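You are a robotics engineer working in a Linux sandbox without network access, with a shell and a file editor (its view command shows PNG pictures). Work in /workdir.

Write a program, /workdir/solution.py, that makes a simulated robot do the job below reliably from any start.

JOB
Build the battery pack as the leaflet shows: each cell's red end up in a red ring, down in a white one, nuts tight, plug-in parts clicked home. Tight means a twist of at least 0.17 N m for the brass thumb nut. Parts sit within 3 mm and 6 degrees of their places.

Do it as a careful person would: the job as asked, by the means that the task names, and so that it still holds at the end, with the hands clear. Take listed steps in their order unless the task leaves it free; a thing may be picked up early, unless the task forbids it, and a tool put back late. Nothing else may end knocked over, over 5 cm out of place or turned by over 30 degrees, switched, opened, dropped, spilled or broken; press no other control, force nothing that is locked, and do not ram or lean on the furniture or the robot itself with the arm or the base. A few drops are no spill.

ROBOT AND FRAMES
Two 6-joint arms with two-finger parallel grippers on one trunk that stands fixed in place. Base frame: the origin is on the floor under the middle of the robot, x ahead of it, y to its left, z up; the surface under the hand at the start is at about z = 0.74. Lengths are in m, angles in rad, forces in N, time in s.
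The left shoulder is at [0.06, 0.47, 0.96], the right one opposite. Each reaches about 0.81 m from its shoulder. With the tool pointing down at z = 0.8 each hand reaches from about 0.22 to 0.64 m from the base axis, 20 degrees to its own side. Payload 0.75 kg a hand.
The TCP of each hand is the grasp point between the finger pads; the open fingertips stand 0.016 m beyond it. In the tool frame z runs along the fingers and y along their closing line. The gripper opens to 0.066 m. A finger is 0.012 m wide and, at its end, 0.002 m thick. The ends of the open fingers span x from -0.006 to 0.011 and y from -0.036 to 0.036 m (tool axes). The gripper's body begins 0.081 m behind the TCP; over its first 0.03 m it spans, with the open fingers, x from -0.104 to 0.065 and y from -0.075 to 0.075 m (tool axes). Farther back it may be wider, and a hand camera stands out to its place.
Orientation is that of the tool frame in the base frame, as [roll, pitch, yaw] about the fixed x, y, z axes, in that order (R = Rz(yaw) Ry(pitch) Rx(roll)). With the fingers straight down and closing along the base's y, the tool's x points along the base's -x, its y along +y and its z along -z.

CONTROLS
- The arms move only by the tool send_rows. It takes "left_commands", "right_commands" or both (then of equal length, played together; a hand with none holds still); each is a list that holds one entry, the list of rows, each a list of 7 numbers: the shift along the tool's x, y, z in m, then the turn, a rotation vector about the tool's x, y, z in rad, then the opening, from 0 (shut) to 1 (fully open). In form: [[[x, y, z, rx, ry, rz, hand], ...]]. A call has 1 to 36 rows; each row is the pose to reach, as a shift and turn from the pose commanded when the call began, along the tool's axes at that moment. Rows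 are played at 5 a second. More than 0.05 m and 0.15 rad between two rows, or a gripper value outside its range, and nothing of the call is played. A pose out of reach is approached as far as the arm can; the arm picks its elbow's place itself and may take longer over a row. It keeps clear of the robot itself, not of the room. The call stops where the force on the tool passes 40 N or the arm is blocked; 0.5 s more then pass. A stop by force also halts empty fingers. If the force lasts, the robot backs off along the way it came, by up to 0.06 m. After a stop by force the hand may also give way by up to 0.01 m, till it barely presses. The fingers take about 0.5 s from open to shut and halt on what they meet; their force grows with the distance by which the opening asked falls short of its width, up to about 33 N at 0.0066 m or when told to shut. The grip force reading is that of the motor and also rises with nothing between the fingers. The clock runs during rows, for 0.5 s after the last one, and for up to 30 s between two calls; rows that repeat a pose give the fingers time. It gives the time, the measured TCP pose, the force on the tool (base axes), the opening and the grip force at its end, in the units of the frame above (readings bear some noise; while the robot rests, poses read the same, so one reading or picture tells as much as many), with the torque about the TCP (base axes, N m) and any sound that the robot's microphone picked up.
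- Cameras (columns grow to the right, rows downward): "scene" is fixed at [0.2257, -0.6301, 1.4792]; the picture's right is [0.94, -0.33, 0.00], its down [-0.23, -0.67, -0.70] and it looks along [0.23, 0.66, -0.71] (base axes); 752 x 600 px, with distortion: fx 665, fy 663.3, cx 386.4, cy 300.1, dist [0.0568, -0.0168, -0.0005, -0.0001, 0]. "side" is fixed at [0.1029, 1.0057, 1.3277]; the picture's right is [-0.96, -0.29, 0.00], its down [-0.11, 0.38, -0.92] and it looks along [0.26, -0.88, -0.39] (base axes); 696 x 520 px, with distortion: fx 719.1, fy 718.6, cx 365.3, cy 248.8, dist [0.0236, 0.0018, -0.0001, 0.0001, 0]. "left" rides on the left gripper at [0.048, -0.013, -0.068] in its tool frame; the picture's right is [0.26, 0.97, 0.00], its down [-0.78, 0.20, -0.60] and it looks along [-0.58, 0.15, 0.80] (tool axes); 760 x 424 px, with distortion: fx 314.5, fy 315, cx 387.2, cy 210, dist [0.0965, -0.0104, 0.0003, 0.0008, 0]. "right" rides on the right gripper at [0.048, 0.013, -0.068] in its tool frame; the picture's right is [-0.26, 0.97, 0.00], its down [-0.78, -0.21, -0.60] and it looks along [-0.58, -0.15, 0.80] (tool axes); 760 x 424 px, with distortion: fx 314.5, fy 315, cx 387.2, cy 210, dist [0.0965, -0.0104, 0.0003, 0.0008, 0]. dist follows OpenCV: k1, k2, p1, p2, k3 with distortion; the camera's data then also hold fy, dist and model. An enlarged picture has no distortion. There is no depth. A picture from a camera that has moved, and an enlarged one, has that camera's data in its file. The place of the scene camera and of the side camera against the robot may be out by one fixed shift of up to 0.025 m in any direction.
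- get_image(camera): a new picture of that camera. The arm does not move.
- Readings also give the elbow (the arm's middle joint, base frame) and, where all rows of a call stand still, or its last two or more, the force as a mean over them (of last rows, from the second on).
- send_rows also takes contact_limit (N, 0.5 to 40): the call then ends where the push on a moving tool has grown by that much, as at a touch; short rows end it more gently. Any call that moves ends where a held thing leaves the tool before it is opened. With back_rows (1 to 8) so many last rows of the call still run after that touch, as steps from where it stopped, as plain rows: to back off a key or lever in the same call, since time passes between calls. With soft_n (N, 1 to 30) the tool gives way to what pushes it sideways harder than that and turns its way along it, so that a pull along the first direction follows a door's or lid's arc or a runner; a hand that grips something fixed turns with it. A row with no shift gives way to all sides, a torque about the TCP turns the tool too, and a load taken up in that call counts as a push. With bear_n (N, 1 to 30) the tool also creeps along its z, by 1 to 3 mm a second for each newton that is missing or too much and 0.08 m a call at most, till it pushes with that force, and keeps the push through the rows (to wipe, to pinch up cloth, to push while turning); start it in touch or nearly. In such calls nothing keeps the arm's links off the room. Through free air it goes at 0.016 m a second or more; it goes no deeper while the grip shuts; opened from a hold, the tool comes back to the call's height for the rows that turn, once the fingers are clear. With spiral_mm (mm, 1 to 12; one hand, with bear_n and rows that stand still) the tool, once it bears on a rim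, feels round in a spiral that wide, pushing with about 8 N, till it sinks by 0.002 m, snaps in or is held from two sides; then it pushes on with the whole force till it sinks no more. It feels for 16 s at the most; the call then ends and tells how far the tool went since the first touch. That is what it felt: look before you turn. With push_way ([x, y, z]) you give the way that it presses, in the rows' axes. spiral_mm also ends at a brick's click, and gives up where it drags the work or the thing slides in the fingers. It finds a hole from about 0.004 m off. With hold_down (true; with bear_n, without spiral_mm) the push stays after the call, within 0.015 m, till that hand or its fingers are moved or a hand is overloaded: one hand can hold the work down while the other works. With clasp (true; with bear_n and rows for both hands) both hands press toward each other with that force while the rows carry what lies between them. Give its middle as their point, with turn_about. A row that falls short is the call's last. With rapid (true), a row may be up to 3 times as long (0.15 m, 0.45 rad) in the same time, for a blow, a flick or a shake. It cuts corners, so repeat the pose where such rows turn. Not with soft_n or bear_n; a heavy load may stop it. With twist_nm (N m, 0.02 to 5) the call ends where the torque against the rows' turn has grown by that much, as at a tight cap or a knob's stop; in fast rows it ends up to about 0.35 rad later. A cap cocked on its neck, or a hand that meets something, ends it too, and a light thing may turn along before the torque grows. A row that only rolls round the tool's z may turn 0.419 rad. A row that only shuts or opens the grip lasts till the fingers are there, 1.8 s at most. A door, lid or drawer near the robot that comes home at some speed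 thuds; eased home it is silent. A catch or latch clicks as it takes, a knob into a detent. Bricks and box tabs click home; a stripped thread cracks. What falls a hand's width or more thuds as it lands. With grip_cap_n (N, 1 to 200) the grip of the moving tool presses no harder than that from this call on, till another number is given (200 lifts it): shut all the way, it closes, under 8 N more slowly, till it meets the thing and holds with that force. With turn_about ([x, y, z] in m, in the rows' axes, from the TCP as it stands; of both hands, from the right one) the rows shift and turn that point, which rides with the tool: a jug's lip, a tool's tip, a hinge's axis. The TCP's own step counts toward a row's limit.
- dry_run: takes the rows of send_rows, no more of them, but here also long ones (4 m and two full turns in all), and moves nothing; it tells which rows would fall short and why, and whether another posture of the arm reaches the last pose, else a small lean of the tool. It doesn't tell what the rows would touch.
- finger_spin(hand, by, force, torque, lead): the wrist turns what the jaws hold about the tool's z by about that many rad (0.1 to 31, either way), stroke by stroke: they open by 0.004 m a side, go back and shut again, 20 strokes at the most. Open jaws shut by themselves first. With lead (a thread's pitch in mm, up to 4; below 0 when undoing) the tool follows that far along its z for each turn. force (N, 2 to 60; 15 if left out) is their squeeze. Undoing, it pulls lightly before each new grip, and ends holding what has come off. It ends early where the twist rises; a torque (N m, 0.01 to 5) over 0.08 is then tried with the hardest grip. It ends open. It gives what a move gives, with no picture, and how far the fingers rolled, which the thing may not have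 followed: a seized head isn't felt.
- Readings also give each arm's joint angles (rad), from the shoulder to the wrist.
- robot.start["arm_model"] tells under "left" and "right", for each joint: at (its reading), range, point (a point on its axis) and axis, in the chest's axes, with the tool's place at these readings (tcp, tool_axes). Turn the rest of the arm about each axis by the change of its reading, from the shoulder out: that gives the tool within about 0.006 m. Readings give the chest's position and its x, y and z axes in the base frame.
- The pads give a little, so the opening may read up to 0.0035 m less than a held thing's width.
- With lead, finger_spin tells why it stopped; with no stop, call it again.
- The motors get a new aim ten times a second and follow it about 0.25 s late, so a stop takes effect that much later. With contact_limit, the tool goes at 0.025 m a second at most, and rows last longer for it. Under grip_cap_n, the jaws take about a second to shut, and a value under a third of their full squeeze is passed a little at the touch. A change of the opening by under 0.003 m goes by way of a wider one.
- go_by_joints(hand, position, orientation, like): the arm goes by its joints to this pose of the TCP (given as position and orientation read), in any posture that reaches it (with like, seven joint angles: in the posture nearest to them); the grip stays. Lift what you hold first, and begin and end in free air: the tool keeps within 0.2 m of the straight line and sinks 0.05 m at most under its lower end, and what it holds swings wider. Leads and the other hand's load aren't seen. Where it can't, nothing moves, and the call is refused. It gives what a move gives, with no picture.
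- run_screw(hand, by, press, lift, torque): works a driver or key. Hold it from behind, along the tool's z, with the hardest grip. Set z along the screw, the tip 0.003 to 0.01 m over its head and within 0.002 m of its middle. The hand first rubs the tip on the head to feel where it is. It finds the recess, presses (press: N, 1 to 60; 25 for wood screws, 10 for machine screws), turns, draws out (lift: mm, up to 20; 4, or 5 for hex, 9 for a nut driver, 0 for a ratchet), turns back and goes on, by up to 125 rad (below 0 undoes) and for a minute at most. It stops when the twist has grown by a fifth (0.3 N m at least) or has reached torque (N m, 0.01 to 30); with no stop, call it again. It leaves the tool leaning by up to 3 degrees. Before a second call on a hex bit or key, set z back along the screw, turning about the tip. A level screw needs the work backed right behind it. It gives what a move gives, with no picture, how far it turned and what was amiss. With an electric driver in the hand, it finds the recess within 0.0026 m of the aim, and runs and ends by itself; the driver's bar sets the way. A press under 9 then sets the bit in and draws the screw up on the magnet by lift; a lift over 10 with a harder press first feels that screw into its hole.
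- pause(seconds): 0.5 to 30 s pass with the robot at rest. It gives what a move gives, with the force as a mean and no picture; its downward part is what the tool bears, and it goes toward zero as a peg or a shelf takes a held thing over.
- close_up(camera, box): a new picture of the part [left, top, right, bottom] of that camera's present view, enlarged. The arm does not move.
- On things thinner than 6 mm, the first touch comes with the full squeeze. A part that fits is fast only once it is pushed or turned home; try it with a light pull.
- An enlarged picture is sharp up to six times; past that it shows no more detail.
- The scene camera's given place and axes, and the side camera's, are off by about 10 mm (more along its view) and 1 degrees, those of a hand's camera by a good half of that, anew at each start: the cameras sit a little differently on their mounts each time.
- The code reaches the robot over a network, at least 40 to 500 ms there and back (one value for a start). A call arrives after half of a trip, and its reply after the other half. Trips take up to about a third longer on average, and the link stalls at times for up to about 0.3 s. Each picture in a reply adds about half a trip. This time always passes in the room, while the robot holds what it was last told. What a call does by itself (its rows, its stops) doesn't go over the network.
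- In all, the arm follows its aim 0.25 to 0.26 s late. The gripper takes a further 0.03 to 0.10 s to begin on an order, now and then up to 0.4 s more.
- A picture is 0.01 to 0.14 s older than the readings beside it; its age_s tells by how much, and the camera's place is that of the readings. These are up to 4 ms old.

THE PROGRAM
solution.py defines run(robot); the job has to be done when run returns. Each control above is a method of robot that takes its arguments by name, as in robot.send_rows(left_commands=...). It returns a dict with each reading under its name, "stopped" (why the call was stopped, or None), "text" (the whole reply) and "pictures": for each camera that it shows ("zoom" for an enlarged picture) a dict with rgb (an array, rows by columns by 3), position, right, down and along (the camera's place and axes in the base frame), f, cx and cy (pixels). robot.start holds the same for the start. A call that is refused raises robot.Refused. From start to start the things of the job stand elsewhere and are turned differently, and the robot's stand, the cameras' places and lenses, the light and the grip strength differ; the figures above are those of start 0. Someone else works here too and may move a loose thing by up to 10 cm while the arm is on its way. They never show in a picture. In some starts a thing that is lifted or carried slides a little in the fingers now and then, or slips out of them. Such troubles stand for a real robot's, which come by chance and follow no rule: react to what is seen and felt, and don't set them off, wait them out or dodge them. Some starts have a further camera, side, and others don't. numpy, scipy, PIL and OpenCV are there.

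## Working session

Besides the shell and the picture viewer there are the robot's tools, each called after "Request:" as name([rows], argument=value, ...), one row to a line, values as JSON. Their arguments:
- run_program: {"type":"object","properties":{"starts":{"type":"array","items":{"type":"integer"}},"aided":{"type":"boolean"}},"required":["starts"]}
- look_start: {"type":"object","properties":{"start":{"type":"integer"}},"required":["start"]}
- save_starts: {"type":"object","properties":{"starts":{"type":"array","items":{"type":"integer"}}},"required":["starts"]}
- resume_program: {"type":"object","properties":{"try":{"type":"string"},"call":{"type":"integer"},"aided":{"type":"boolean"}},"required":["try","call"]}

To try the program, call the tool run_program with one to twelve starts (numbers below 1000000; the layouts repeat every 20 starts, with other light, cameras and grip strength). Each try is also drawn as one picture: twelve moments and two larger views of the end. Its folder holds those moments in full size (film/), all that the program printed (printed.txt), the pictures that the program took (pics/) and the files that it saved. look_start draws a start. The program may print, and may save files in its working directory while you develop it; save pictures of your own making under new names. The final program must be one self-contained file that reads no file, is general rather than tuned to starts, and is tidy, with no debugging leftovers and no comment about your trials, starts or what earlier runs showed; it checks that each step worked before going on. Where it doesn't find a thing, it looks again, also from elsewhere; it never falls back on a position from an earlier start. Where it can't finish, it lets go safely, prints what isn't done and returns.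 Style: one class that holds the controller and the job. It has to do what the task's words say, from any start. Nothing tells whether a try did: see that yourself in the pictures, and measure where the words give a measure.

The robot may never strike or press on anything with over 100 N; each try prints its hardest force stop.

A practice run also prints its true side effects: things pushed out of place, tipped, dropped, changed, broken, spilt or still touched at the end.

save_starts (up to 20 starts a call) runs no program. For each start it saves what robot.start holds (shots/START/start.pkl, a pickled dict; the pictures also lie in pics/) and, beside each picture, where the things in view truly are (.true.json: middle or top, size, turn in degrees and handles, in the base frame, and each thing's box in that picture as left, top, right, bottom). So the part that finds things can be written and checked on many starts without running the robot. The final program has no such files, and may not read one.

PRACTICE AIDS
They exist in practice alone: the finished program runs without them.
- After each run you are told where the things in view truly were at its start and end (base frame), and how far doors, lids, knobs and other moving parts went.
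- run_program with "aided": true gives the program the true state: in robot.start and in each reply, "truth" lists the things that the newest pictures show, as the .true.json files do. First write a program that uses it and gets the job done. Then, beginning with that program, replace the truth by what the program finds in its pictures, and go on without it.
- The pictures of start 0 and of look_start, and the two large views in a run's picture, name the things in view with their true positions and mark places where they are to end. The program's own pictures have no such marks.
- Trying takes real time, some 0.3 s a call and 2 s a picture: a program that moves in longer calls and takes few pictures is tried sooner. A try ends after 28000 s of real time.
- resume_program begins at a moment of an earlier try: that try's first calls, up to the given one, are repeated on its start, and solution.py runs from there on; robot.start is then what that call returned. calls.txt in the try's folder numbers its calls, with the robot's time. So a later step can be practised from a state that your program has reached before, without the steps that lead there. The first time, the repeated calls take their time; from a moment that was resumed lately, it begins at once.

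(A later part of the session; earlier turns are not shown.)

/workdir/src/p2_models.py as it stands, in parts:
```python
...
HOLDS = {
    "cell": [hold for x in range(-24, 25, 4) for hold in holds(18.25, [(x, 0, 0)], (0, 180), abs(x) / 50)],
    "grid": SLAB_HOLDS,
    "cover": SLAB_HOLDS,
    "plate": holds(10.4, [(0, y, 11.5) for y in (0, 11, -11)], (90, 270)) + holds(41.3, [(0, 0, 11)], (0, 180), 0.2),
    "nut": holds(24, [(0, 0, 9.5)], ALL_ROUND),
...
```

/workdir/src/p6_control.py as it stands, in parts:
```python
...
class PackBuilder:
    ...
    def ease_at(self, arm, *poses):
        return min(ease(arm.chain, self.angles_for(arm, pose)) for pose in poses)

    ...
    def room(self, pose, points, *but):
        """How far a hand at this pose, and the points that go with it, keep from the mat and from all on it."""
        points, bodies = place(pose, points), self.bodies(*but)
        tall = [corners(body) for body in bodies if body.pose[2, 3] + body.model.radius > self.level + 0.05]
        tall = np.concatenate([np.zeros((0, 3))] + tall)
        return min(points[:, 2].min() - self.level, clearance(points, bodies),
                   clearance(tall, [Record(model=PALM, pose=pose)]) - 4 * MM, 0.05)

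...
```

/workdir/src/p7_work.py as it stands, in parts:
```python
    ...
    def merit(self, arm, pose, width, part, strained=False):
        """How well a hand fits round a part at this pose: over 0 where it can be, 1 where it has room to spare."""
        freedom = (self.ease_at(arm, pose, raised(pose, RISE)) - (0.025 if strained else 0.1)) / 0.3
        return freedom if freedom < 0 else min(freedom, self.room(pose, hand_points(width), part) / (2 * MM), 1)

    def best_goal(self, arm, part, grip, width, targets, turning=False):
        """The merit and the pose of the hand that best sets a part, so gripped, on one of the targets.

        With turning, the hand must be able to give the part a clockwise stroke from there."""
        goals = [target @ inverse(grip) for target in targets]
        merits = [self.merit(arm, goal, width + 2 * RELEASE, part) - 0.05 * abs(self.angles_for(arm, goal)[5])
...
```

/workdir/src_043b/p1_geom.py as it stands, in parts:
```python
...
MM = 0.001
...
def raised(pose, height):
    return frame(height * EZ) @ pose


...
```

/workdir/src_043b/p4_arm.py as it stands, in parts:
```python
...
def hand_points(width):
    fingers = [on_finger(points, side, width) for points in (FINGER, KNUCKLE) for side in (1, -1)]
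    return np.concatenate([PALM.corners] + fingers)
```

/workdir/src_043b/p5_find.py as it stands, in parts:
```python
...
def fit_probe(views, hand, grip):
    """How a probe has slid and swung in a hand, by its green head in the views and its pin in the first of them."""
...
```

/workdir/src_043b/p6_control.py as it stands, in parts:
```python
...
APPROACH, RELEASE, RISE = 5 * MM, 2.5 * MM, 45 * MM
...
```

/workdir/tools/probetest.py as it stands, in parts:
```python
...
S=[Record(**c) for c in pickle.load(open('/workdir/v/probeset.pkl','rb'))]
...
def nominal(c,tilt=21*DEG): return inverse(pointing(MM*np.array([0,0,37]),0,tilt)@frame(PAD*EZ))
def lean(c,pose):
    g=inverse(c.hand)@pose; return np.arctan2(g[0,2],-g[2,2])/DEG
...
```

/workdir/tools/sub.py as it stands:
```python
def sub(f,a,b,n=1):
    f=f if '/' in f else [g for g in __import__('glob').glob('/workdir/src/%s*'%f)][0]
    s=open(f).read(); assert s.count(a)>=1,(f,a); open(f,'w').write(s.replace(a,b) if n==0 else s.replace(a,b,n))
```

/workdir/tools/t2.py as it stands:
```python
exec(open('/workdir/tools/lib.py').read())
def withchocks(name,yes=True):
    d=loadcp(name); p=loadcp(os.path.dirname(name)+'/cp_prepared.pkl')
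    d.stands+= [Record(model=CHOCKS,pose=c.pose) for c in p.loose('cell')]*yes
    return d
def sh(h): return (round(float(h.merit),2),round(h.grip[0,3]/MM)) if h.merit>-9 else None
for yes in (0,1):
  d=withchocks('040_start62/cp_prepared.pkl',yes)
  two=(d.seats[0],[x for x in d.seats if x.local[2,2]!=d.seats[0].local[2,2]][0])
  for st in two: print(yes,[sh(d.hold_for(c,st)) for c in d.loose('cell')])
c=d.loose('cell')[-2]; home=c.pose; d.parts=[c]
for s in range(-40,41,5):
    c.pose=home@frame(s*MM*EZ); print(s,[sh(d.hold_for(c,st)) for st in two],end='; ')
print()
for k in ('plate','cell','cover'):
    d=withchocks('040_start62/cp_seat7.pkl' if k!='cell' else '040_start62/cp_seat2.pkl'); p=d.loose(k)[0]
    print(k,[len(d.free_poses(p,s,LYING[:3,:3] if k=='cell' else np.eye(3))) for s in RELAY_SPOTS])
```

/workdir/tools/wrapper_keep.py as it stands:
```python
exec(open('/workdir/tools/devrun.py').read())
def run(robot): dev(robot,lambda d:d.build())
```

```bash
cd /workdir; cat > tools/t.py <<'EOF'
exec(open('/workdir/tools/sub.py').read())
sub('p7','''        """How well a hand fits round a part at this pose: over 0 where it can be, 1 where it has room to spare."""
        freedom = (self.ease_at(arm, pose, raised(pose, RISE)) - (0.025 if strained else 0.1)) / 0.3
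        return freedom if freedom < 0 else min(freedom, self.room(pose, hand_points(width), part) / (2 * MM), 1)
''','''        """How well a hand fits round a part at this pose: over 0 where it can be, 1 where it has room to spare.

        Beside a cell there may be chocks, which the open fingers clear and the shut ones do not."""
        freedom = (self.ease_at(arm, pose, raised(pose, RISE)) - (0.025 if strained else 0.1)) / 0.3
        if freedom < 0:
            return freedom
        widths = [width] + [HOLDS["cell"][0][0]] * (part.kind == "cell")
        return min(freedom, 1, *(self.room(pose, hand_points(each), part) / (2 * MM) for each in widths))
''')
EOF
python3 tools/t.py; time timeout 100 python3 tools/t2.py | head -5; cat tools/devrun.py; cat tools/build.py
```

```text
0 [(1.0, 0), (0.92, 0), (1.0, 0), (1.0, 0), (0.89, 0), (1.0, 0), (1.0, 0), None]
0 [(1.0, 0), (0.96, 0), (1.0, 0), (1.0, 0), (0.83, 0), (1.0, 0), (1.0, 0), None]
1 [(1.0, 0), (0.92, 0), (1.0, 0), (1.0, 0), (0.89, 0), (1.0, 0), (1.0, 0), None]
1 [(1.0, 0), (0.96, 0), (1.0, 0), (1.0, 0), (0.83, 0), (1.0, 0), (1.0, 0), None]
-40 [(1.0, 0), None]; -35 [(0.52, 24), None]; -30 [(0.6, 20), None]; -25 [(0.68, 16), None]; -20 [(0.76, 12), None]; -15 [(0.92, 4), None]; -10 [(1.0, 0), (1.0, 0)]; -5 [(1.0, 0), (1.0, 0)]; 0 [(1.0, 0), (1.0, 0)]; 5 [(1.0, 0), (1.0, 0)]; 10 [(1.0, 0), (1.0, 0)]; 15 [(0.52, 24), (0.92, 4)]; 20 [(0.6, 20), (0.76, 12)]; 25 [(0.68, 16), (0.68, 16)]; 30 [(0.84, 8), (0.6, 20)]; 35 [(0.92, 4), (0.52, 24)]; 40 [(1.0, 0), (1.0, 0)]; 
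# development harness: logs calls, saves views and checkpoints
import pickle,json,glob,sys,time,os,traceback,shutil
os.makedirs('src',exist_ok=True)
for f in sorted(glob.glob('/workdir/src/p[0-9]*.py')): shutil.copy(f,'src/')
SRC=''.join(open(f).read()+'\n' for f in sorted(glob.glob('src/p[0-9]*.py')))
open('all.py','w').write(SRC)
exec(compile(SRC,'all.py','exec'))
np.set_printoptions(precision=1,suppress=True,linewidth=200)
cv2.setNumThreads(1)
U6=np.r_[[MM]*3,[DEG]*3]
def kind_of(b): return getattr(b,'kind',None) or min(STANDS,key=lambda k:abs(STANDS[k].radius-b.model.radius))+' stand'
FITS=[]; align0=align
def align(view,bodies,others,pivot,spread,doubt=None):
    r=align0(view,bodies,others,pivot,spread,doubt)
    pack=lambda bs:[(kind_of(b),b.pose,getattr(b,'paints',None) or ['white']*8) for b in bs]
    FITS.append(dict(view=view.name,pose=view.pose,bodies=pack(bodies),others=pack(others),pivot=pivot,spread=spread,doubt=doubt,result=vars(r).copy(),why=sys._getframe(2).f_code.co_name))
    return r
shifted0=shifted
def shifted(bodies,change): return [Record(**{**vars(b),'pose':change@b.pose}) for b in bodies]
class Dev(PackBuilder):
    def __init__(s,robot,resume=None):
        s.clicks=0; s.seen=set(); s.n=0; s.t=0; s.nv=0; s.logf=open('log.txt','w'); s.trace=[]; s.t0=time.time()
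        if resume is None: super().__init__(robot)
        else:
            now=robot.start.get('time') or robot.pause(seconds=.5)['time']
            f=sorted(glob.glob(resume),key=lambda g:abs(pickle.load(open(g,'rb'))['t']-now))
            s.__dict__.update(pickle.load(open(f[0],'rb'))); s.robot=robot; s.reply=robot.start; s.take_readings(robot.start)
            for p in s.parts: p.model=MODELS[p.kind]
            s.holder.model=holder_model(s.holder.paints)
            for st,(k,sp) in zip(s.seats[8:],SEATS): st.kind=k; st.local=frame(MM*np.array(sp))
            for st in s.seats: st.height=getattr(st,'height',0); st.tight=getattr(st,'tight',False)
            for a in s.arms: a.free_sag=getattr(a,'free_sag',a.sag)
            s.home=getattr(s,'home',s.holder.pose)
            s.note('resumed',f[0])
    def note(s,*a):
        print('%d t%.0f'%(s.n,s.t),*[round(float(x),2) if isinstance(x,(float,np.floating)) else x for x in a],file=s.logf,flush=True)
    def call(s,control,**k):
        r=super().call(control,**k); s.n+=1; s.t=r.get('time',s.t); s.reply=r if 'left_force' in r else getattr(s,'reply',None)
        x=[l for l in r['text'].split('\n') if l.strip() and not l.startswith(('left_','right_','chest','time')) and 'joints allow' not in l]
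        if control not in('get_image','close_up') and (r.get('stopped') or tuple(x) not in s.seen or 'heard' in r['text']): s.note('REPLY',control,r.get('stopped'),'|',x); s.seen.add(tuple(x))
        if 'truth' in r: s.truth=r['truth']
        return r
    def drive(s,arm,path,learning=1.0,**k):
        a0=arm.angles; sag=arm.sag.copy(); fr=arm.ways.copy()
        r=super().drive(arm,path,learning,**k); free=learning>0
        s.trace.append(dict(n=s.n,side=arm.side,start=a0,path=np.array(path),end=arm.angles,sent=arm.sent,sag=sag,fr=fr,free=free,miss=offset(arm.pose,hand_pose(arm.chain,arm.errors,path[-1])),F=r[arm.side+'_force'],M=r[arm.side+'_ft_torque']))
        return r
    def look(s,arm,points=None,margin=10*MM):
        v=super().look(arm,points,margin); bodies=(); v.name='v%04d'%s.n
        pickle.dump(dict(png=cv2.imencode('.png',v.rgb[:,:,::-1],[16,1])[1],usable=cv2.imencode('.png',v.usable)[1],focal=v.focal,centre=v.centre,pose=v.pose,side=arm.side,hand=arm.pose,width=arm.width,mat=arm.mat,level=s.level,angles=arm.angles,
            bodies=[(kind_of(b),b.pose,any(b is c for c in bodies),getattr(b,'paints',None)) for b in s.bodies()]),open(v.name+'.pkl','wb'))
        return v
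    def checkpoint(s,name):
        d={k:v for k,v in s.__dict__.items() if k not in('robot','logf','trace','reply','t0')}
        pickle.dump(d,open('cp_%s.pkl'%name,'wb')); s.note('CHECKPOINT',name,'time',s.t,'real %.0f cpu %.0f'%(time.time()-s.t0,time.process_time()))
    def finish(s):
        pickle.dump(s.trace,open('trace.pkl','wb')); pickle.dump(FITS,open('fits.pkl','wb')); s.checkpoint('end')
def dev(robot,body,resume=None):
    d=Dev(robot,resume)
    try: body(d)
    except Exception:
        d.note(traceback.format_exc()); print(traceback.format_exc().splitlines()[-1])
    d.finish()
import glob,re,ast,builtins,sys
parts=[open(f).read().rstrip('\n') for f in sorted(glob.glob('/workdir/src/p[0-9]*.py'))]
text='"""Builds the battery pack with two arms, guided by models of its parts fitted to the hand cameras\' pictures."""\n'
for p in parts: text+=('\n' if p.startswith((' ','from')) else '\n\n')+p+'\n'
text=''.join(l for l in text.splitlines(True) if not re.match(r'\s*self\.(note|checkpoint)\(',l))
text+='\n\ndef run(robot):\n    PackBuilder(robot).build()\n'
open('/workdir/final.py','w').write(text)
tree=ast.parse(text); ns={}; exec(compile(text,'final','exec'),ns)
names={n.id for n in ast.walk(tree) if isinstance(n,ast.Name) and isinstance(n.ctx,ast.Load)}|{n.attr for n in ast.walk(tree) if isinstance(n,ast.Attribute) and isinstance(n.ctx,ast.Load)}
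print('unused globals',[k for k in ns if not k.startswith('__') and k not in names and k!='run'])
for f in ast.walk(tree):
    if isinstance(f,ast.FunctionDef):
        if f.name not in names and f.name not in('run','__init__'): print('unused def',f.name)
        st={n.id for n in ast.walk(f) if isinstance(n,ast.Name) and isinstance(n.ctx,ast.Store)}|{a.arg for n in ast.walk(f) if isinstance(n,ast.arguments) for a in n.args+[n.vararg,n.kwarg] if a}
        ld={n.id for n in ast.walk(f) if isinstance(n,ast.Name) and isinstance(n.ctx,ast.Load)}
        un=st-ld-{'_','self'}
        if un: print('unused in',f.name,un)
allst={n.id for n in ast.walk(tree) if isinstance(n,ast.Name) and isinstance(n.ctx,ast.Store)}|{a.arg for n in ast.walk(tree) if isinstance(n,ast.arguments) for a in n.args+[n.vararg,n.kwarg] if a}|{n.name for n in ast.walk(tree) if isinstance(n,(ast.FunctionDef,ast.ExceptHandler))}
print('undefined',{n.id for n in ast.walk(tree) if isinstance(n,ast.Name)}-allst-set(ns)-set(dir(builtins)))
kw={k.arg for n in ast.walk(tree) if isinstance(n,ast.Call) and getattr(n.func,'id','')=='Record' for k in n.keywords if k.arg}|{n.attr for n in ast.walk(tree) if isinstance(n,ast.Attribute) and isinstance(n.ctx,ast.Store)}
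print('unread fields',kw-{n.attr for n in ast.walk(tree) if isinstance(n,ast.Attribute) and isinstance(n.ctx,ast.Load)})
L=text.split('\n'); print(len(L),'lines; over 120:',sum(len(l)>120 for l in L),'max',max(map(len,L)))
real	0m2.689s
user	0m2.774s
sys	0m0.084s
```

```bash
cd /workdir; cat > tools/t2.py <<'EOF'
exec(open('/workdir/tools/probetest.py').read())
print(list(vars(S[0])))
for c in S[:6]:
    g=nominal(c); t=time.time(); h=fit_probe([c.side,c.own],c.hand,g); print(round(lean(c,c.hand@g),1),round(lean(c,c.hand@h),1),(h[:3,3]-g[:3,3])/MM,round(time.time()-t,2))
EOF
timeout 100 python3 tools/t2.py; python3 tools/build.py; cp tools/wrapper_keep.py solution.py; df -h /workdir | tail -1
```

```text
['name', 'side', 'own', 'hand', 'shares']
-21.0 -21.7 [ 0.2   0.   -0.68] 0.7
-21.0 -22.5 [ 0.65  0.   -1.36] 0.65
-21.0 -20.3 [ 0.3   0.   -1.58] 0.67
-21.0 -21.8 [ 1.2   0.   -1.93] 0.66
-21.0 -24.0 [ 1.04  0.   -1.99] 0.7
-21.0 -21.0 [ 0.   0.  -1.5] 0.67
unused globals []
undefined set()
unread fields set()
1925 lines; over 120: 1 max 121
/dev/vda        252G   11G   72G  13% /
```

Request:
run_program(starts=[78,281,382,483])

```text
start 78: the program ran to its end; ended at 2020 s after 1032 calls; force stops 0; side effects: none; picture: runs/044_start78/film.png
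truly, at the start (base frame, m): teal lithium cell middle [0.375, 0.245, 0.757], turned 90.0 degrees; teal lithium cell middle [0.375, 0.195, 0.757], turned 90.0 degrees; teal lithium cell middle [0.375, 0.145, 0.757], turned 90.0 degrees; teal lithium cell middle [0.375, 0.095, 0.757], turned 90.0 degrees; teal lithium cell middle [0.475, 0.245, 0.757], turned 90.0 degrees; teal lithium cell middle [0.475, 0.195, 0.757], turned 90.0 degrees; teal lithium cell middle [0.475, 0.145, 0.757], turned 90.0 degrees; teal lithium cell middle [0.475, 0.095, 0.757], turned 90.0 degrees; cell spacer grid middle [0.365, -0.272, 0.769], turned -90.0 degrees; copper contact plate middle [0.585, 0.225, 0.756], turned -90.0 degrees; copper contact plate middle [0.585, 0.14, 0.756], turned -90.0 degrees; battery pack cover middle [0.46, -0.272, 0.767], turned -90.0 degrees; brass thumb nut middle [0.555, 0.078, 0.754], turned 90.0 degrees; brass thumb nut middle [0.61, 0.078, 0.754], turned 90.0 degrees; green temperature probe middle [0.57, -0.262, 0.772], turned -90.0 degrees; blue blade fuse middle [0.57, -0.21, 0.761], turned -90.0 degrees
truly, at the end (base frame, m): teal lithium cell middle [0.483, -0.067, 0.791], turned 134.0 degrees; teal lithium cell middle [0.483, -0.033, 0.791], turned 154.0 degrees; teal lithium cell middle [0.484, -0.008, 0.791], turned -44.0 degrees; teal lithium cell middle [0.518, -0.008, 0.791], turned 134.0 degrees; teal lithium cell middle [0.482, -0.093, 0.791], turned 178.0 degrees; teal lithium cell middle [0.516, -0.094, 0.79], turned -29.0 degrees; teal lithium cell middle [0.516, -0.068, 0.791], turned 133.0 degrees; teal lithium cell middle [0.517, -0.034, 0.791], turned -45.0 degrees; cell spacer grid middle [0.5, -0.051, 0.821], turned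 89.0 degrees; copper contact plate middle [0.499, -0.08, 0.831], turned 89.0 degrees; copper contact plate middle [0.501, -0.02, 0.831], turned -90.0 degrees; battery pack cover middle [0.5, -0.05, 0.847], turned -91.0 degrees; brass thumb nut middle [0.501, 0.021, 0.853], turned -128.0 degrees; brass thumb nut middle [0.498, -0.123, 0.852], turned -40.0 degrees; green temperature probe middle [0.486, -0.05, 0.843], turned -80.0 degrees; blue blade fuse middle [0.509, -0.014, 0.858], turned -91.0 degrees
Trouble: the cell slipped from the fingers.
The pack is built.

start 281: the program ran to its end; ended at 2397 s after 1130 calls; force stops 0; side effects: none; picture: runs/044_start281/film.png
truly, at the start (base frame, m): teal lithium cell middle [0.375, 0.245, 0.757], turned 90.0 degrees; teal lithium cell middle [0.375, 0.195, 0.757], turned 90.0 degrees; teal lithium cell middle [0.375, 0.145, 0.757], turned 90.0 degrees; teal lithium cell middle [0.375, 0.095, 0.757], turned 90.0 degrees; teal lithium cell middle [0.475, 0.245, 0.757], turned 90.0 degrees; teal lithium cell middle [0.475, 0.195, 0.757], turned 90.0 degrees; teal lithium cell middle [0.475, 0.145, 0.757], turned 90.0 degrees; teal lithium cell middle [0.475, 0.095, 0.757], turned 90.0 degrees; cell spacer grid middle [0.365, -0.272, 0.769], turned -90.0 degrees; copper contact plate middle [0.585, 0.225, 0.756], turned -90.0 degrees; copper contact plate middle [0.585, 0.14, 0.756], turned -90.0 degrees; battery pack cover middle [0.46, -0.272, 0.767], turned -90.0 degrees; brass thumb nut middle [0.555, 0.078, 0.754], turned 90.0 degrees; brass thumb nut middle [0.61, 0.078, 0.754], turned 90.0 degrees; green temperature probe middle [0.57, -0.262, 0.772], turned -90.0 degrees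; blue blade fuse middle [0.57, -0.21, 0.761], turned -90.0 degrees
truly, at the end (base frame, m): teal lithium cell middle [0.488, -0.068, 0.791], turned 135.0 degrees; teal lithium cell middle [0.488, -0.034, 0.791], turned 136.0 degrees; teal lithium cell middle [0.488, -0.008, 0.791], turned -45.0 degrees; teal lithium cell middle [0.522, -0.008, 0.791], turned 134.0 degrees; teal lithium cell middle [0.488, -0.094, 0.791], turned 179.0 degrees; teal lithium cell middle [0.522, -0.094, 0.79], turned -168.0 degrees; teal lithium cell middle [0.522, -0.068, 0.791], turned 137.0 degrees; teal lithium cell middle [0.522, -0.034, 0.791], turned 55.0 degrees; cell spacer grid middle [0.505, -0.051, 0.821], turned 90.0 degrees; copper contact plate middle [0.505, -0.082, 0.831], turned 89.0 degrees; copper contact plate middle [0.505, -0.021, 0.831], turned -90.0 degrees; battery pack cover middle [0.505, -0.051, 0.847], turned -90.0 degrees; brass thumb nut middle [0.505, 0.021, 0.853], turned -159.0 degrees; brass thumb nut middle [0.505, -0.123, 0.852], turned -55.0 degrees; green temperature probe middle [0.491, -0.051, 0.843], turned 21.0 degrees; blue blade fuse middle [0.513, -0.015, 0.859], turned -90.0 degrees
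Trouble: the cell slipped from the fingers.
Trouble: the cell slipped from the fingers.
The pack is built.

start 382: the program ran to its end; ended at 2594 s after 1252 calls; force stops 0; side effects: none; picture: runs/044_start382/film.png
truly, at the start (base frame, m): teal lithium cell middle [0.375, 0.245, 0.757], turned 90.0 degrees; teal lithium cell middle [0.375, 0.195, 0.757], turned 90.0 degrees; teal lithium cell middle [0.375, 0.145, 0.757], turned 90.0 degrees; teal lithium cell middle [0.375, 0.095, 0.757], turned 90.0 degrees; teal lithium cell middle [0.475, 0.245, 0.757], turned 90.0 degrees; teal lithium cell middle [0.475, 0.195, 0.757], turned 90.0 degrees; teal lithium cell middle [0.475, 0.145, 0.757], turned 90.0 degrees; teal lithium cell middle [0.475, 0.095, 0.757], turned 90.0 degrees; cell spacer grid middle [0.365, -0.272, 0.769], turned -90.0 degrees; copper contact plate middle [0.585, 0.225, 0.756], turned -90.0 degrees; copper contact plate middle [0.585, 0.14, 0.756], turned -90.0 degrees; battery pack cover middle [0.46, -0.272, 0.767], turned -90.0 degrees; brass thumb nut middle [0.555, 0.078, 0.754], turned 90.0 degrees; brass thumb nut middle [0.61, 0.078, 0.754], turned 90.0 degrees; green temperature probe middle [0.57, -0.262, 0.772], turned -90.0 degrees; blue blade fuse middle [0.57, -0.21, 0.761], turned -90.0 degrees
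truly, at the end (base frame, m): teal lithium cell middle [0.482, -0.068, 0.791], turned 137.0 degrees; teal lithium cell middle [0.482, -0.034, 0.791], turned 136.0 degrees; teal lithium cell middle [0.482, -0.008, 0.791], turned -39.0 degrees; teal lithium cell middle [0.516, -0.008, 0.791], turned 136.0 degrees; teal lithium cell middle [0.482, -0.094, 0.791], turned 179.0 degrees; teal lithium cell middle [0.516, -0.094, 0.79], turned -29.0 degrees; teal lithium cell middle [0.516, -0.068, 0.791], turned 136.0 degrees; teal lithium cell middle [0.516, -0.034, 0.791], turned -42.0 degrees; cell spacer grid middle [0.499, -0.051, 0.821], turned 91.0 degrees; copper contact plate middle [0.5, -0.081, 0.831], turned 91.0 degrees; copper contact plate middle [0.499, -0.021, 0.831], turned -88.0 degrees; battery pack cover middle [0.499, -0.051, 0.847], turned -90.0 degrees; brass thumb nut middle [0.498, 0.021, 0.853], turned -137.0 degrees; brass thumb nut middle [0.499, -0.123, 0.852], turned -123.0 degrees; green temperature probe middle [0.485, -0.051, 0.845], turned 180.0 degrees; blue blade fuse middle [0.507, -0.014, 0.858], turned -90.0 degrees
Trouble: the nut is not where it was.
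Trouble: the probe does not go in.
The pack is built.

start 483: the program ran to its end; ended at 2541 s after 1172 calls; force stops 0; side effects: none; picture: runs/044_start483/film.png
truly, at the start (base frame, m): teal lithium cell middle [0.375, 0.245, 0.757], turned 90.0 degrees; teal lithium cell middle [0.375, 0.195, 0.757], turned 90.0 degrees; teal lithium cell middle [0.375, 0.145, 0.757], turned 90.0 degrees; teal lithium cell middle [0.375, 0.095, 0.757], turned 90.0 degrees; teal lithium cell middle [0.475, 0.245, 0.757], turned 90.0 degrees; teal lithium cell middle [0.475, 0.195, 0.757], turned 90.0 degrees; teal lithium cell middle [0.475, 0.145, 0.757], turned 90.0 degrees; teal lithium cell middle [0.475, 0.095, 0.757], turned 90.0 degrees; cell spacer grid middle [0.365, -0.272, 0.769], turned -90.0 degrees; copper contact plate middle [0.585, 0.225, 0.756], turned -90.0 degrees; copper contact plate middle [0.585, 0.14, 0.756], turned -90.0 degrees; battery pack cover middle [0.46, -0.272, 0.767], turned -90.0 degrees; brass thumb nut middle [0.555, 0.078, 0.754], turned 90.0 degrees; brass thumb nut middle [0.61, 0.078, 0.754], turned 90.0 degrees; green temperature probe middle [0.57, -0.262, 0.772], turned -90.0 degrees; blue blade fuse middle [0.57, -0.21, 0.761], turned -90.0 degrees
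truly, at the end (base frame, m): teal lithium cell middle [0.483, -0.067, 0.791], turned 135.0 degrees; teal lithium cell middle [0.483, -0.033, 0.791], turned 134.0 degrees; teal lithium cell middle [0.517, -0.033, 0.791], turned 134.0 degrees; teal lithium cell middle [0.483, -0.007, 0.791], turned 50.0 degrees; teal lithium cell middle [0.484, -0.093, 0.791], turned 162.0 degrees; teal lithium cell middle [0.518, -0.093, 0.79], turned -44.0 degrees; teal lithium cell middle [0.518, -0.066, 0.791], turned 118.0 degrees; teal lithium cell middle [0.517, -0.007, 0.791], turned 134.0 degrees; cell spacer grid middle [0.5, -0.05, 0.821], turned 91.0 degrees; copper contact plate middle [0.501, -0.08, 0.831], turned 90.0 degrees; copper contact plate middle [0.5, -0.019, 0.831], turned -90.0 degrees; battery pack cover middle [0.501, -0.05, 0.847], turned -89.0 degrees; brass thumb nut middle [0.499, 0.022, 0.853], turned -124.0 degrees; brass thumb nut middle [0.501, -0.122, 0.852], turned 68.0 degrees; green temperature probe middle [0.487, -0.05, 0.843], turned 13.0 degrees; blue blade fuse middle [0.508, -0.013, 0.859], turned -89.0 degrees
Trouble: the cell slipped from the fingers.
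Trouble: the cell slipped from the fingers.
Trouble: the cell slipped from the fingers.
Trouble: the cell slipped from the fingers.
The pack is built.
```

```bash
cd /workdir; for s in 78 281 382 483; do grep CHECKPOINT runs/044_start$s/log.txt | awk '{printf "%s:%s/%s ", $4,$8,$10}'; echo; done; for s in 62; do grep CHECKPOINT runs/040_start$s/log.txt | awk '{printf "%s:%s/%s ", $4,$8,$10}'; echo; done; grep -n "DRAW\|stud\|drawn\|TROUBLE" runs/044_start382/log.txt | cut -c1-200
```

```text
prepared:125/21 seat0:199/23 seat1:321/30 seat2:410/34 seat3:509/38 seat4:673/44 seat5:858/49 seat6:993/54 seat7:1138/60 seat8:1270/65 seat9:1335/68 seat10:1458/80 seat11:1545/85 seat12:1628/89 seat13:1769/105 down:3153/164 tight:3701/196 seat14:3786/199 seat15:3855/203 seat16:3989/214 end:3998/214 
prepared:114/19 seat0:200/22 seat1:374/36 seat2:486/40 seat3:616/44 seat4:769/48 seat5:1028/57 seat6:1184/63 seat7:1297/70 seat8:1430/75 seat9:1504/78 seat10:1675/94 seat11:1767/99 seat12:1853/103 seat13:2020/118 down:3420/179 tight:4317/230 seat14:4395/233 seat15:4494/237 seat16:4595/248 end:4603/248 
prepared:109/18 seat0:190/21 seat1:330/29 seat2:432/33 seat3:538/38 seat4:671/42 seat5:861/46 seat6:995/53 seat7:1148/59 seat8:1277/65 seat9:1348/68 seat10:1474/80 seat11:1560/85 seat12:1640/89 seat13:1826/113 down:3278/182 tight:4287/235 seat14:4344/238 seat15:4438/242 seat16:5516/307 end:5530/307 
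prepared:114/18 seat0:279/26 seat1:368/29 seat2:533/36 seat3:706/41 seat4:899/45 seat5:1063/50 seat6:1214/56 seat7:1412/66 seat8:1543/71 seat9:1618/75 seat10:1748/89 seat11:1837/93 seat12:1918/96 seat13:2047/109 down:3401/171 tight:4556/228 seat14:4617/230 seat15:4765/233 seat16:4913/244 end:4928/244 
prepared:225/30 seat0:325/33 seat1:461/37 seat2:586/40 seat3:690/44 seat4:793/48 seat5:900/52 seat6:1006/57 seat7:1113/61 seat8:1230/66 seat9:1299/70 seat10:1417/85 seat11:1499/90 seat12:1573/94 seat13:1716/108 down:3178/181 tight:3701/228 seat14:3777/231 seat15:3898/236 seat16:4014/247 end:4025/247 
625:575 t1052 TROUBLE the nut is not where it was
1318:1223 t2519 TROUBLE the probe does not go in
```

```bash
cd /workdir; awk '/SEAT probe/{f=1} f' runs/044_start382/log.txt | grep -v " pack v\| base v" | cut -c1-170 | head -150
```

```text
1084 t2254 SEAT probe [  0. -14. -16.] 1.0
1084 t2254 hold probe right 0.64 13.0 23.97 [-0.  -2.  33.4]
1088 t2265 fit v1088 probe 0.78 61 [ 0.1  0.8 -0.2  0.1  0.  -0. ] [0.3 0.4 0.3 0.4 0.3 8. ]
1089 t2267   step right 23.11 [-1.9  1.1 16.3  0.2  0.4  0.2] [-1.6, -0.4, 2.4]
1090 t2268   step right 8.96 [-1.2  0.5  6.  -0.1  0.5 -0.2] [-5.5, -2.2, 3.0]
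1091 t2269   step right 3.29 [ 1.6  0.2  4.2  0.  -0.4 -0. ] [-1.2, 0.2, 3.1]
1092 t2270   step right 3.0 [ 1.   0.1  1.6 -0.  -0.2 -0.1] [-0.3, 0.3, 2.8]
1093 t2272   step right 2.0 [ 1.   0.3 -0.6 -0.1 -0.3  0. ] [1.2, 1.0, 3.3]
1094 t2273 gripped probe 11.5
1099 t2283 grip [15.1 -0.  27. ] [-23.8   0.  -52.1]
1100 t2288   step right 10.0 [-0.2 -3.4  2.  -0.3  0.5 -0.2] [-7.3, -5.7, 0.3]
1101 t2290   step right 2.0 [ 0.2 -2.5 -1.4 -0.3  0.6  0.2] [-11.3, -8.9, -0.5]
1104 t2291 grip [15.6 -0.  26.5] [-23.8   0.  -52.1]
1105 t2296   step right 5.78 [ 2.6  1.1  7.5  0.4 -0.2  0.1] [3.3, 1.5, 2.2]
1106 t2297   step right 4.1 [ 1.1  1.5  4.8  0.1 -0.1  0.1] [-2.0, -1.3, 2.1]
1107 t2299   step right 2.61 [ 0.8  0.5  0.4 -0.2  0.3  0.1] [-5.7, -4.4, 0.7]
1107 t2299 entry
1108 t2302 REPLY send_rows stopped in row 2 (right hand): it sank and bears again, or is held from two sides; the commanded pose is now the measured one | ['the right too
1108 t2302 felt [-0.1  2.8  9.7] 0
1109 t2305 pressed [1.5 8.8 2.1] 0
1118 t2319 grip [16.3 -0.  21.9] [-25.9   0.  -51.1]
1119 t2324   step right 10.0 [ 0.7  0.5  2.4 -0.1 -0.4 -0.1] [14.5, 10.5, -1.5]
1120 t2325   step right 2.44 [ 0.5  0.2  0.8  0.4 -0.2  0.1] [12.0, 8.9, -1.7]
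1123 t2326 grip [15.3 -0.  23.4] [-25.9   0.  -51.1]
1124 t2332   step right 6.44 [-1.   0.7  6.3  0.4  0.2 -0. ] [-6.7, -5.3, -0.3]
1125 t2333   step right 3.48 [-0.4  0.6  2.1  0.2  0.2 -0. ] [-3.8, -2.4, 1.1]
1126 t2334   step right 2.12 [-0.1  0.7  1.9  0.2  0.1  0.1] [-1.4, -0.9, 2.5]
1127 t2335   step right 2.0 [ 1.3  0.9 -1.   0.2 -0.2 -0.1] [-1.9, -0.6, 1.7]
1129 t2338   step right 3.54 [ 1.9 -1.1  5.1 -0.6 -0.1 -0.3] [3.9, 2.5, 3.1]
1130 t2339   step right 2.82 [-1.5 -0.3  1.1 -0.3  0.4  0.1] [4.8, 3.5, 1.8]
1131 t2340   step right 2.0 [-0.8  0.9 -0.1  0.   0.2  0.2] [5.0, 4.2, 1.8]
1133 t2343   step right 7.93 [-0.8  0.4  6.8 -0.1 -0.1  0. ] [2.0, 2.0, 2.5]
1134 t2344   step right 3.75 [-1.2  0.5 -0.2  0.1  0.  -0.1] [4.5, 3.8, 1.9]
1134 t2344 entry
1135 t2349 REPLY send_rows stopped in row 2 (right hand): it sank and bears again, or is held from two sides; the commanded pose is now the measured one | ['the right too
1135 t2349 felt [-0.1  5.   5.8] 0
1143 t2366 grip [17.5 -0.  18.4] [-25.9   0.  -51.1]
1144 t2370   step right 10.0 [-1.3 -0.2  8.5  0.1 -0.2 -0.3] [-3.4, -2.8, 1.5]
1145 t2372   step right 8.54 [ 1.3  1.   0.1  0.2 -0.4 -0.1] [1.1, 2.4, 3.1]
1148 t2373 grip [16.3 -0.  22.7] [-26.5   0.  -50.8]
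1149 t2378   step right 3.99 [ 2.2 -0.9  2.1  0.2  0.5 -0.2] [2.2, 3.2, 3.2]
1150 t2379   step right 2.07 [-0.3 -1.2 -3.  -0.2  0.6  0. ] [-1.2, -3.3, 0.3]
1152 t2382   step right 6.31 [-1.5 -1.5  3.9 -0.6  0.7  0.2] [2.5, 3.1, 2.1]
1153 t2383   step right 2.5 [-0.8 -0.9  0.9 -0.2  0.4  0. ] [-6.1, -8.6, -1.1]
1155 t2386   step right 9.11 [-1.4 -0.6  5.7  0.2  0.2 -0.2] [12.2, 16.4, -1.0]
1156 t2387   step right 3.12 [ 0.1 -0.3  3.1  0.2 -0.2  0.4] [4.8, 5.4, 1.8]
1157 t2388   step right 2.5 [ 0.3  0.1  2.8  0.3 -0.2  0.3] [0.5, -1.3, 2.0]
1158 t2390   step right 2.5 [ 0.4  0.1  1.2  0.5 -0.4 -0.1] [-4.1, -5.6, 0.9]
1159 t2391   step right 2.0 [-0.5 -1.3 -1.9  0.2 -0.2  0.1] [3.1, 3.1, 1.9]
1159 t2391 entry
1160 t2395 REPLY send_rows stopped in row 2 (right hand): it sank and bears again, or is held from two sides; the commanded pose is now the measured one | ['the right too
1160 t2395 felt [ 1.7 -0.2 10.9] 0
1161 t2398 pressed [ 8.   0.7 -0.4] 0
1170 t2417 grip [21.2 -0.  15.8] [-34.1   0.  -46. ]
1171 t2423   step right 10.0 [-0.9  0.3  7.7 -0.2 -0.3  0.5] [12.8, 9.9, -1.5]
1172 t2424   step right 7.68 [ 0.7  1.6  4.6  0.2 -0.7 -0. ] [1.0, 1.7, 3.8]
1173 t2425   step right 4.58 [-0.7  0.5 -0.8  0.2 -0.3 -0.1] [0.5, 0.5, 2.9]
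1176 t2426 grip [22.  -0.  16.2] [-35.9   0.  -44.6]
1177 t2432   step right 4.75 [ 0.4 -1.5  4.5 -1.6  0.7 -0. ] [-1.6, -0.2, 2.9]
1178 t2433   step right 2.5 [ 0.2  0.1  4.  -1.   0.4  0.5] [2.4, 0.8, 3.3]
1179 t2434   step right 2.5 [ 0.1  0.5  2.7 -1.   0.5  0.5] [1.6, -0.3, 2.5]
1180 t2435   step right 2.5 [-0.5  1.1  1.  -0.5  0.9  0.2] [1.7, 0.9, 3.3]
1182 t2438   step right 4.48 [-1.  -0.3  4.2 -0.4  0.8  0.3] [4.0, 2.7, 1.4]
1183 t2439   step right 2.5 [-0.5 -0.1  4.  -0.3  0.7  0.4] [-0.8, 0.1, 3.4]
1184 t2440   step right 2.5 [ 1.3 -0.1  2.4 -0.2  0.1  0.2] [3.4, 2.9, 2.7]
1185 t2441   step right 2.45 [ 1.  -1.1 -0.4 -0.4 -0.   0.4] [2.4, 0.5, 3.5]
1187 t2444   step right 4.92 [ 2.1  0.4  7.  -0.1  0.   0.1] [1.3, 0.7, 2.6]
1188 t2445   step right 3.87 [ 1.3  0.2  3.  -0.1  0.   0.2] [1.4, -0.1, 3.8]
1189 t2447   step right 2.5 [-0.9 -0.3 -1.7 -0.1  0.4  0.3] [1.7, 0.9, 2.9]
1189 t2447 entry
1190 t2451 REPLY send_rows stopped in row 2 (right hand): it sank and bears again, or is held from two sides; the commanded pose is now the measured one | ['the right too
1190 t2451 felt [1.1 3.5 1.1] 0
1191 t2454 pressed [3.8 7.3 0.7] 0
1200 t2470 grip [21.  -0.  18.7] [-35.9   0.  -44.6]
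1201 t2474   step right 10.0 [-3.3  0.6  6.3  0.1  0.1  0.1] [0.4, 0.6, 2.2]
1202 t2475   step right 6.33 [-1.1 -1.3 -1.4 -0.2  0.2 -0.1] [-2.9, -2.7, 1.3]
1205 t2476 grip [22.1 -0.  18.1] [-37.1   0.  -43.7]
1206 t2480   step right 4.96 [ 0.9 -0.2  7.5 -0.8  0.2 -0. ] [-2.9, -2.5, 2.7]
1207 t2482   step right 4.13 [ 1.8  0.5  5.7 -0.4 -0.1  0.1] [0.2, -1.4, 3.9]
1208 t2483   step right 3.16 [ 0.9  0.4  1.4 -0.3  0.2 -0.3] [0.8, -0.1, 3.3]
1209 t2484   step right 2.0 [ 0.8 -0.  -1.1 -0.5  0.2 -0.2] [-2.7, -2.0, 1.6]
1209 t2484 entry
1210 t2496 REPLY send_rows stopped in row 2 (right hand): it sank and bears again, or is held from two sides; the commanded pose is now the measured one | ['the right too
1210 t2496 felt [3.6 4.8 0.8] 0
1218 t2513 grip [17.6 -0.  25. ] [-34.1   0.  -46. ]
1219 t2516   step right 10.0 [ 1.   1.6  3.   0.2 -0.1 -0.2] [-7.6, -12.6, 0.0]
1220 t2518   step right 2.96 [-1.5 -2.  -3.1 -0.7  0.5 -0. ] [2.1, 3.0, 1.7]
1223 t2519 grip [22.6 -0.  18.8] [-38.8   0.  -42.2]
1223 t2519 SWUNG [  6.9   0.8 -32.9  -0.9  -6.5   0. ]
1223 t2519 TROUBLE the probe does not go in
1229 t2533 fit v1229 holder 0.52 701 [ 0.6 -0.7  0.  -0.   0.  -0.1] [0.1 0.1 0.  0.  0.  0.1]
1229 t2533 SEAT probe [  0. -14. -16.] 1.0
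1234 t2553 grip [20.3 -0.  22.3] [-38.2   0.  -42.7]
1235 t2559   step right 7.28 [ 1.3 -0.3 -0.8 -0.3 -0.5 -0.1] [0.2, 0.2, 3.2]
1238 t2560 grip [25.1 -0.  13.2] [-39.9   0.  -41.2]
1239 t2565   step right 7.02 [-4.6  2.5 10.1  0.3  0.8  0.2] [0.4, 1.0, 4.0]
1240 t2567   step right 5.58 [-0.7  0.4  6.1  0.   0.4  0.2] [1.4, 1.6, 3.6]
1241 t2568   step right 3.37 [-0.1 -0.5  2.8  0.2  0.2 -0.1] [1.1, 1.5, 4.0]
1242 t2569   step right 2.5 [-0.  -0.1 -1.   0.   0.2  0.1] [-0.4, -1.4, 2.1]
1242 t2569 entry
1243 t2574 REPLY send_rows stopped in row 2 (right hand): it sank and bears again, or is held from two sides; the commanded pose is now the measured one | ['the right too
1243 t2574 felt [ 3.5 -0.1  1.8] 0
1244 t2577 REPLY send_rows None | ['heard: snap']
1244 t2577 pressed [7.7 1.1 1.3] 1
1247 t2583 CHECKPOINT seat16 time 2582.6 real 5516 cpu 307
1252 t2594 CHECKPOINT end time 2594.3 real 5530 cpu 307
```

```bash
cd /workdir; for r in runs/044_* runs/040_*; do echo -n "${r#runs/}: "; awk '/SEAT probe/{f=1} f' $r/log.txt | grep "hold probe\|felt\|pressed\| grip " | head -6 | cut -d' ' -f3- | tr -s ' ' | tr '\n' ';' | cut -c1-260; echo; done; grep "^1108 t2302 REPLY\|^1135 t2349 REPLY\|^1160 t2395 REPLY" runs/044_start382/log.txt | cut -c150-700; cat tools/show.py | head -20
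```

```text
044_start281: hold probe right 0.6 13.0 26.96 [-2.3 0. 33.5];grip [16.7 0. 26.5] [-28.2 0. -49.9];grip [16.4 0. 26.2] [-26.8 0. -50.6];felt [-0. 0.9 0.7] 1;

044_start382: hold probe right 0.64 13.0 23.97 [-0. -2. 33.4];grip [15.1 -0. 27. ] [-23.8 0. -52.1];grip [15.6 -0. 26.5] [-23.8 0. -52.1];felt [-0.1 2.8 9.7] 0;pressed [1.5 8.8 2.1] 0;grip [16.3 -0. 21.9] [-25.9 0. -51.1];

044_start483: hold probe right 0.65 13.0 24.0 [-1.8 -1. 33.4];grip [16.1 -0. 27.9] [-26.1 0. -51. ];grip [16.1 -0. 27.9] [-26.1 0. -51. ];felt [1.2 2. 0.2] 1;

044_start78: hold probe right 0.67 13.0 20.99 [-0. -1.8 33.3];grip [12.7 -0. 29.5] [-21.7 0. -53. ];grip [13.2 -0. 28.8] [-22.4 0. -52.7];felt [ 0.9 1.7 -0.3] 1;

040_start46: hold probe right 0.68 13.0 20.99 [-0. -1.8 33.3];grip [10.4 -0. 26.1] [-20.6 -0. -53.5];grip [ 9.7 -0. 26.4] [-20.1 0. -53.7];felt [1.5 1.5 1.5] 1;

040_start48: hold probe right 0.7 13.0 17.93 [-0.4 -1.5 33.2];grip [11.3 -0. 27.2] [-18.7 -0. -54.2];grip [11.1 -0. 27.4] [-18.4 0. -54.3];felt [0.4 1.2 1.5] 1;

040_start54: hold probe right 0.66 13.0 20.96 [-0. -1.8 33.3];grip [12.2 -0. 26.8] [-21.2 0. -53.2];grip [12. -0. 26.9] [-21.6 0. -53.1];felt [0.9 2.3 1.3] 1;

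040_start55: hold probe right 0.69 13.0 17.96 [-1.5 -0.4 33.2];felt [ 2.1 0.4 -2.6] 1;

040_start56: hold probe right 0.68 13.0 21.01 [-0. -1.8 33.3];grip [10.7 -0. 27.1] [-20.6 0. -53.5];grip [11.1 -0. 27. ] [-21. 0. -53.3];felt [0.3 1.6 2.5] 1;

040_start57: hold probe right 0.66 13.0 20.97 [-0. -1.8 33.3];grip [11.1 -0. 26. ] [-21. 0. -53.3];grip [11.6 -0. 26.7] [-21. 0. -53.3];felt [1.2 2.1 0.9] 1;

040_start58: hold probe right 0.63 13.0 23.96 [-2. 0. 33.4];grip [13.2 -0. 26.6] [-23.8 0. -52.1];grip [13.9 -0. 26.8] [-24.2 0. -51.9];felt [-0.1 3. 8.4] 0;pressed [1. 5.3 1.7] 1;

040_start59: hold probe right 0.66 13.0 20.99 [-0. -1.8 33.3];grip [ 9.5 -0. 26.9] [-20.2 0. -53.6];grip [10.2 -0. 27. ] [-20.6 0. -53.5];felt [0. 2.4 1.2] 1;

040_start60: hold probe right 0.64 13.0 23.95 [-0. -2. 33.4];grip [13.8 -0. 25.7] [-24.5 0. -51.8];grip [14.3 -0. 25.6] [-24.8 0. -51.6];felt [0.1 2.1 1.8] 1;

040_start61: hold probe right 0.64 13.0 23.99 [-0. -2. 33.4];grip [14.5 -0. 26. ] [-24.8 0. -51.7];grip [14.6 -0. 26.1] [-24.7 0. -51.7];felt [1.6 2.5 1.2] 1;

040_start62: hold probe right 0.68 13.0 20.96 [-0. -1.8 33.3];grip [11.1 -0. 27. ] [-20.7 0. -53.4];grip [11.4 -0. 27. ] [-20.3 0. -53.6];felt [-0.3 1.6 1.3] 1;

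040_start63: hold probe right 0.64 13.0 23.92 [-0. -2. 33.4];grip [12.8 -0. 26.7] [-23.9 0. -52.1];grip [13.5 -0. 26.9] [-23.5 0. -52.3];felt [1.5 2.3 1.5] 1;

one | ['the right tool went since the first touch: [-0.001, 0.001, -0.0147]', 'stopped in row 2 (right hand): it sank and bears again, or is held from two sides; the commanded pose is now the measured one']
one | ['the right tool went since the first touch: [-0.0008, 0.0024, -0.0154]', 'stopped in row 2 (right hand): it sank and bears again, or is held from two sides; the commanded pose is now the measured one']
one | ['the right tool went since the first touch: [-0.0001, -0.0008, -0.0105]', 'stopped in row 2 (right hand): it sank and bears again, or is held from two sides; the commanded pose is now the measured one']
exec(open('/workdir/tools/lib.py').read())
# show.py run cols scale v1 v2:kind run/v3:kind ...
ims=[]
for a in sys.argv[4:]:
    r=sys.argv[1]
    if '/' in a: r,a=a.split('/')
    run=glob.glob('/workdir/runs/%s'%r)[0] if os.path.isdir('/workdir/runs/'+r) else glob.glob('/workdir/runs/%s*'%r)[0]
    n,_,kind=a.partition(':')
    v=loadv('%s/v%04d.pkl'%(run,int(n)))
    if kind:
        bs=[b for b in v.bodies if b.kind in kind.split(',') or kind=='all']; im=overlay(v,bs,[b for b in v.bodies if not any(b is c for c in bs)])
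    else: im=v.rgb[:,:,::-1].copy()
    ims.append(label(im,n))
mont(ims,int(sys.argv[2]),sc=float(sys.argv[3]))
```

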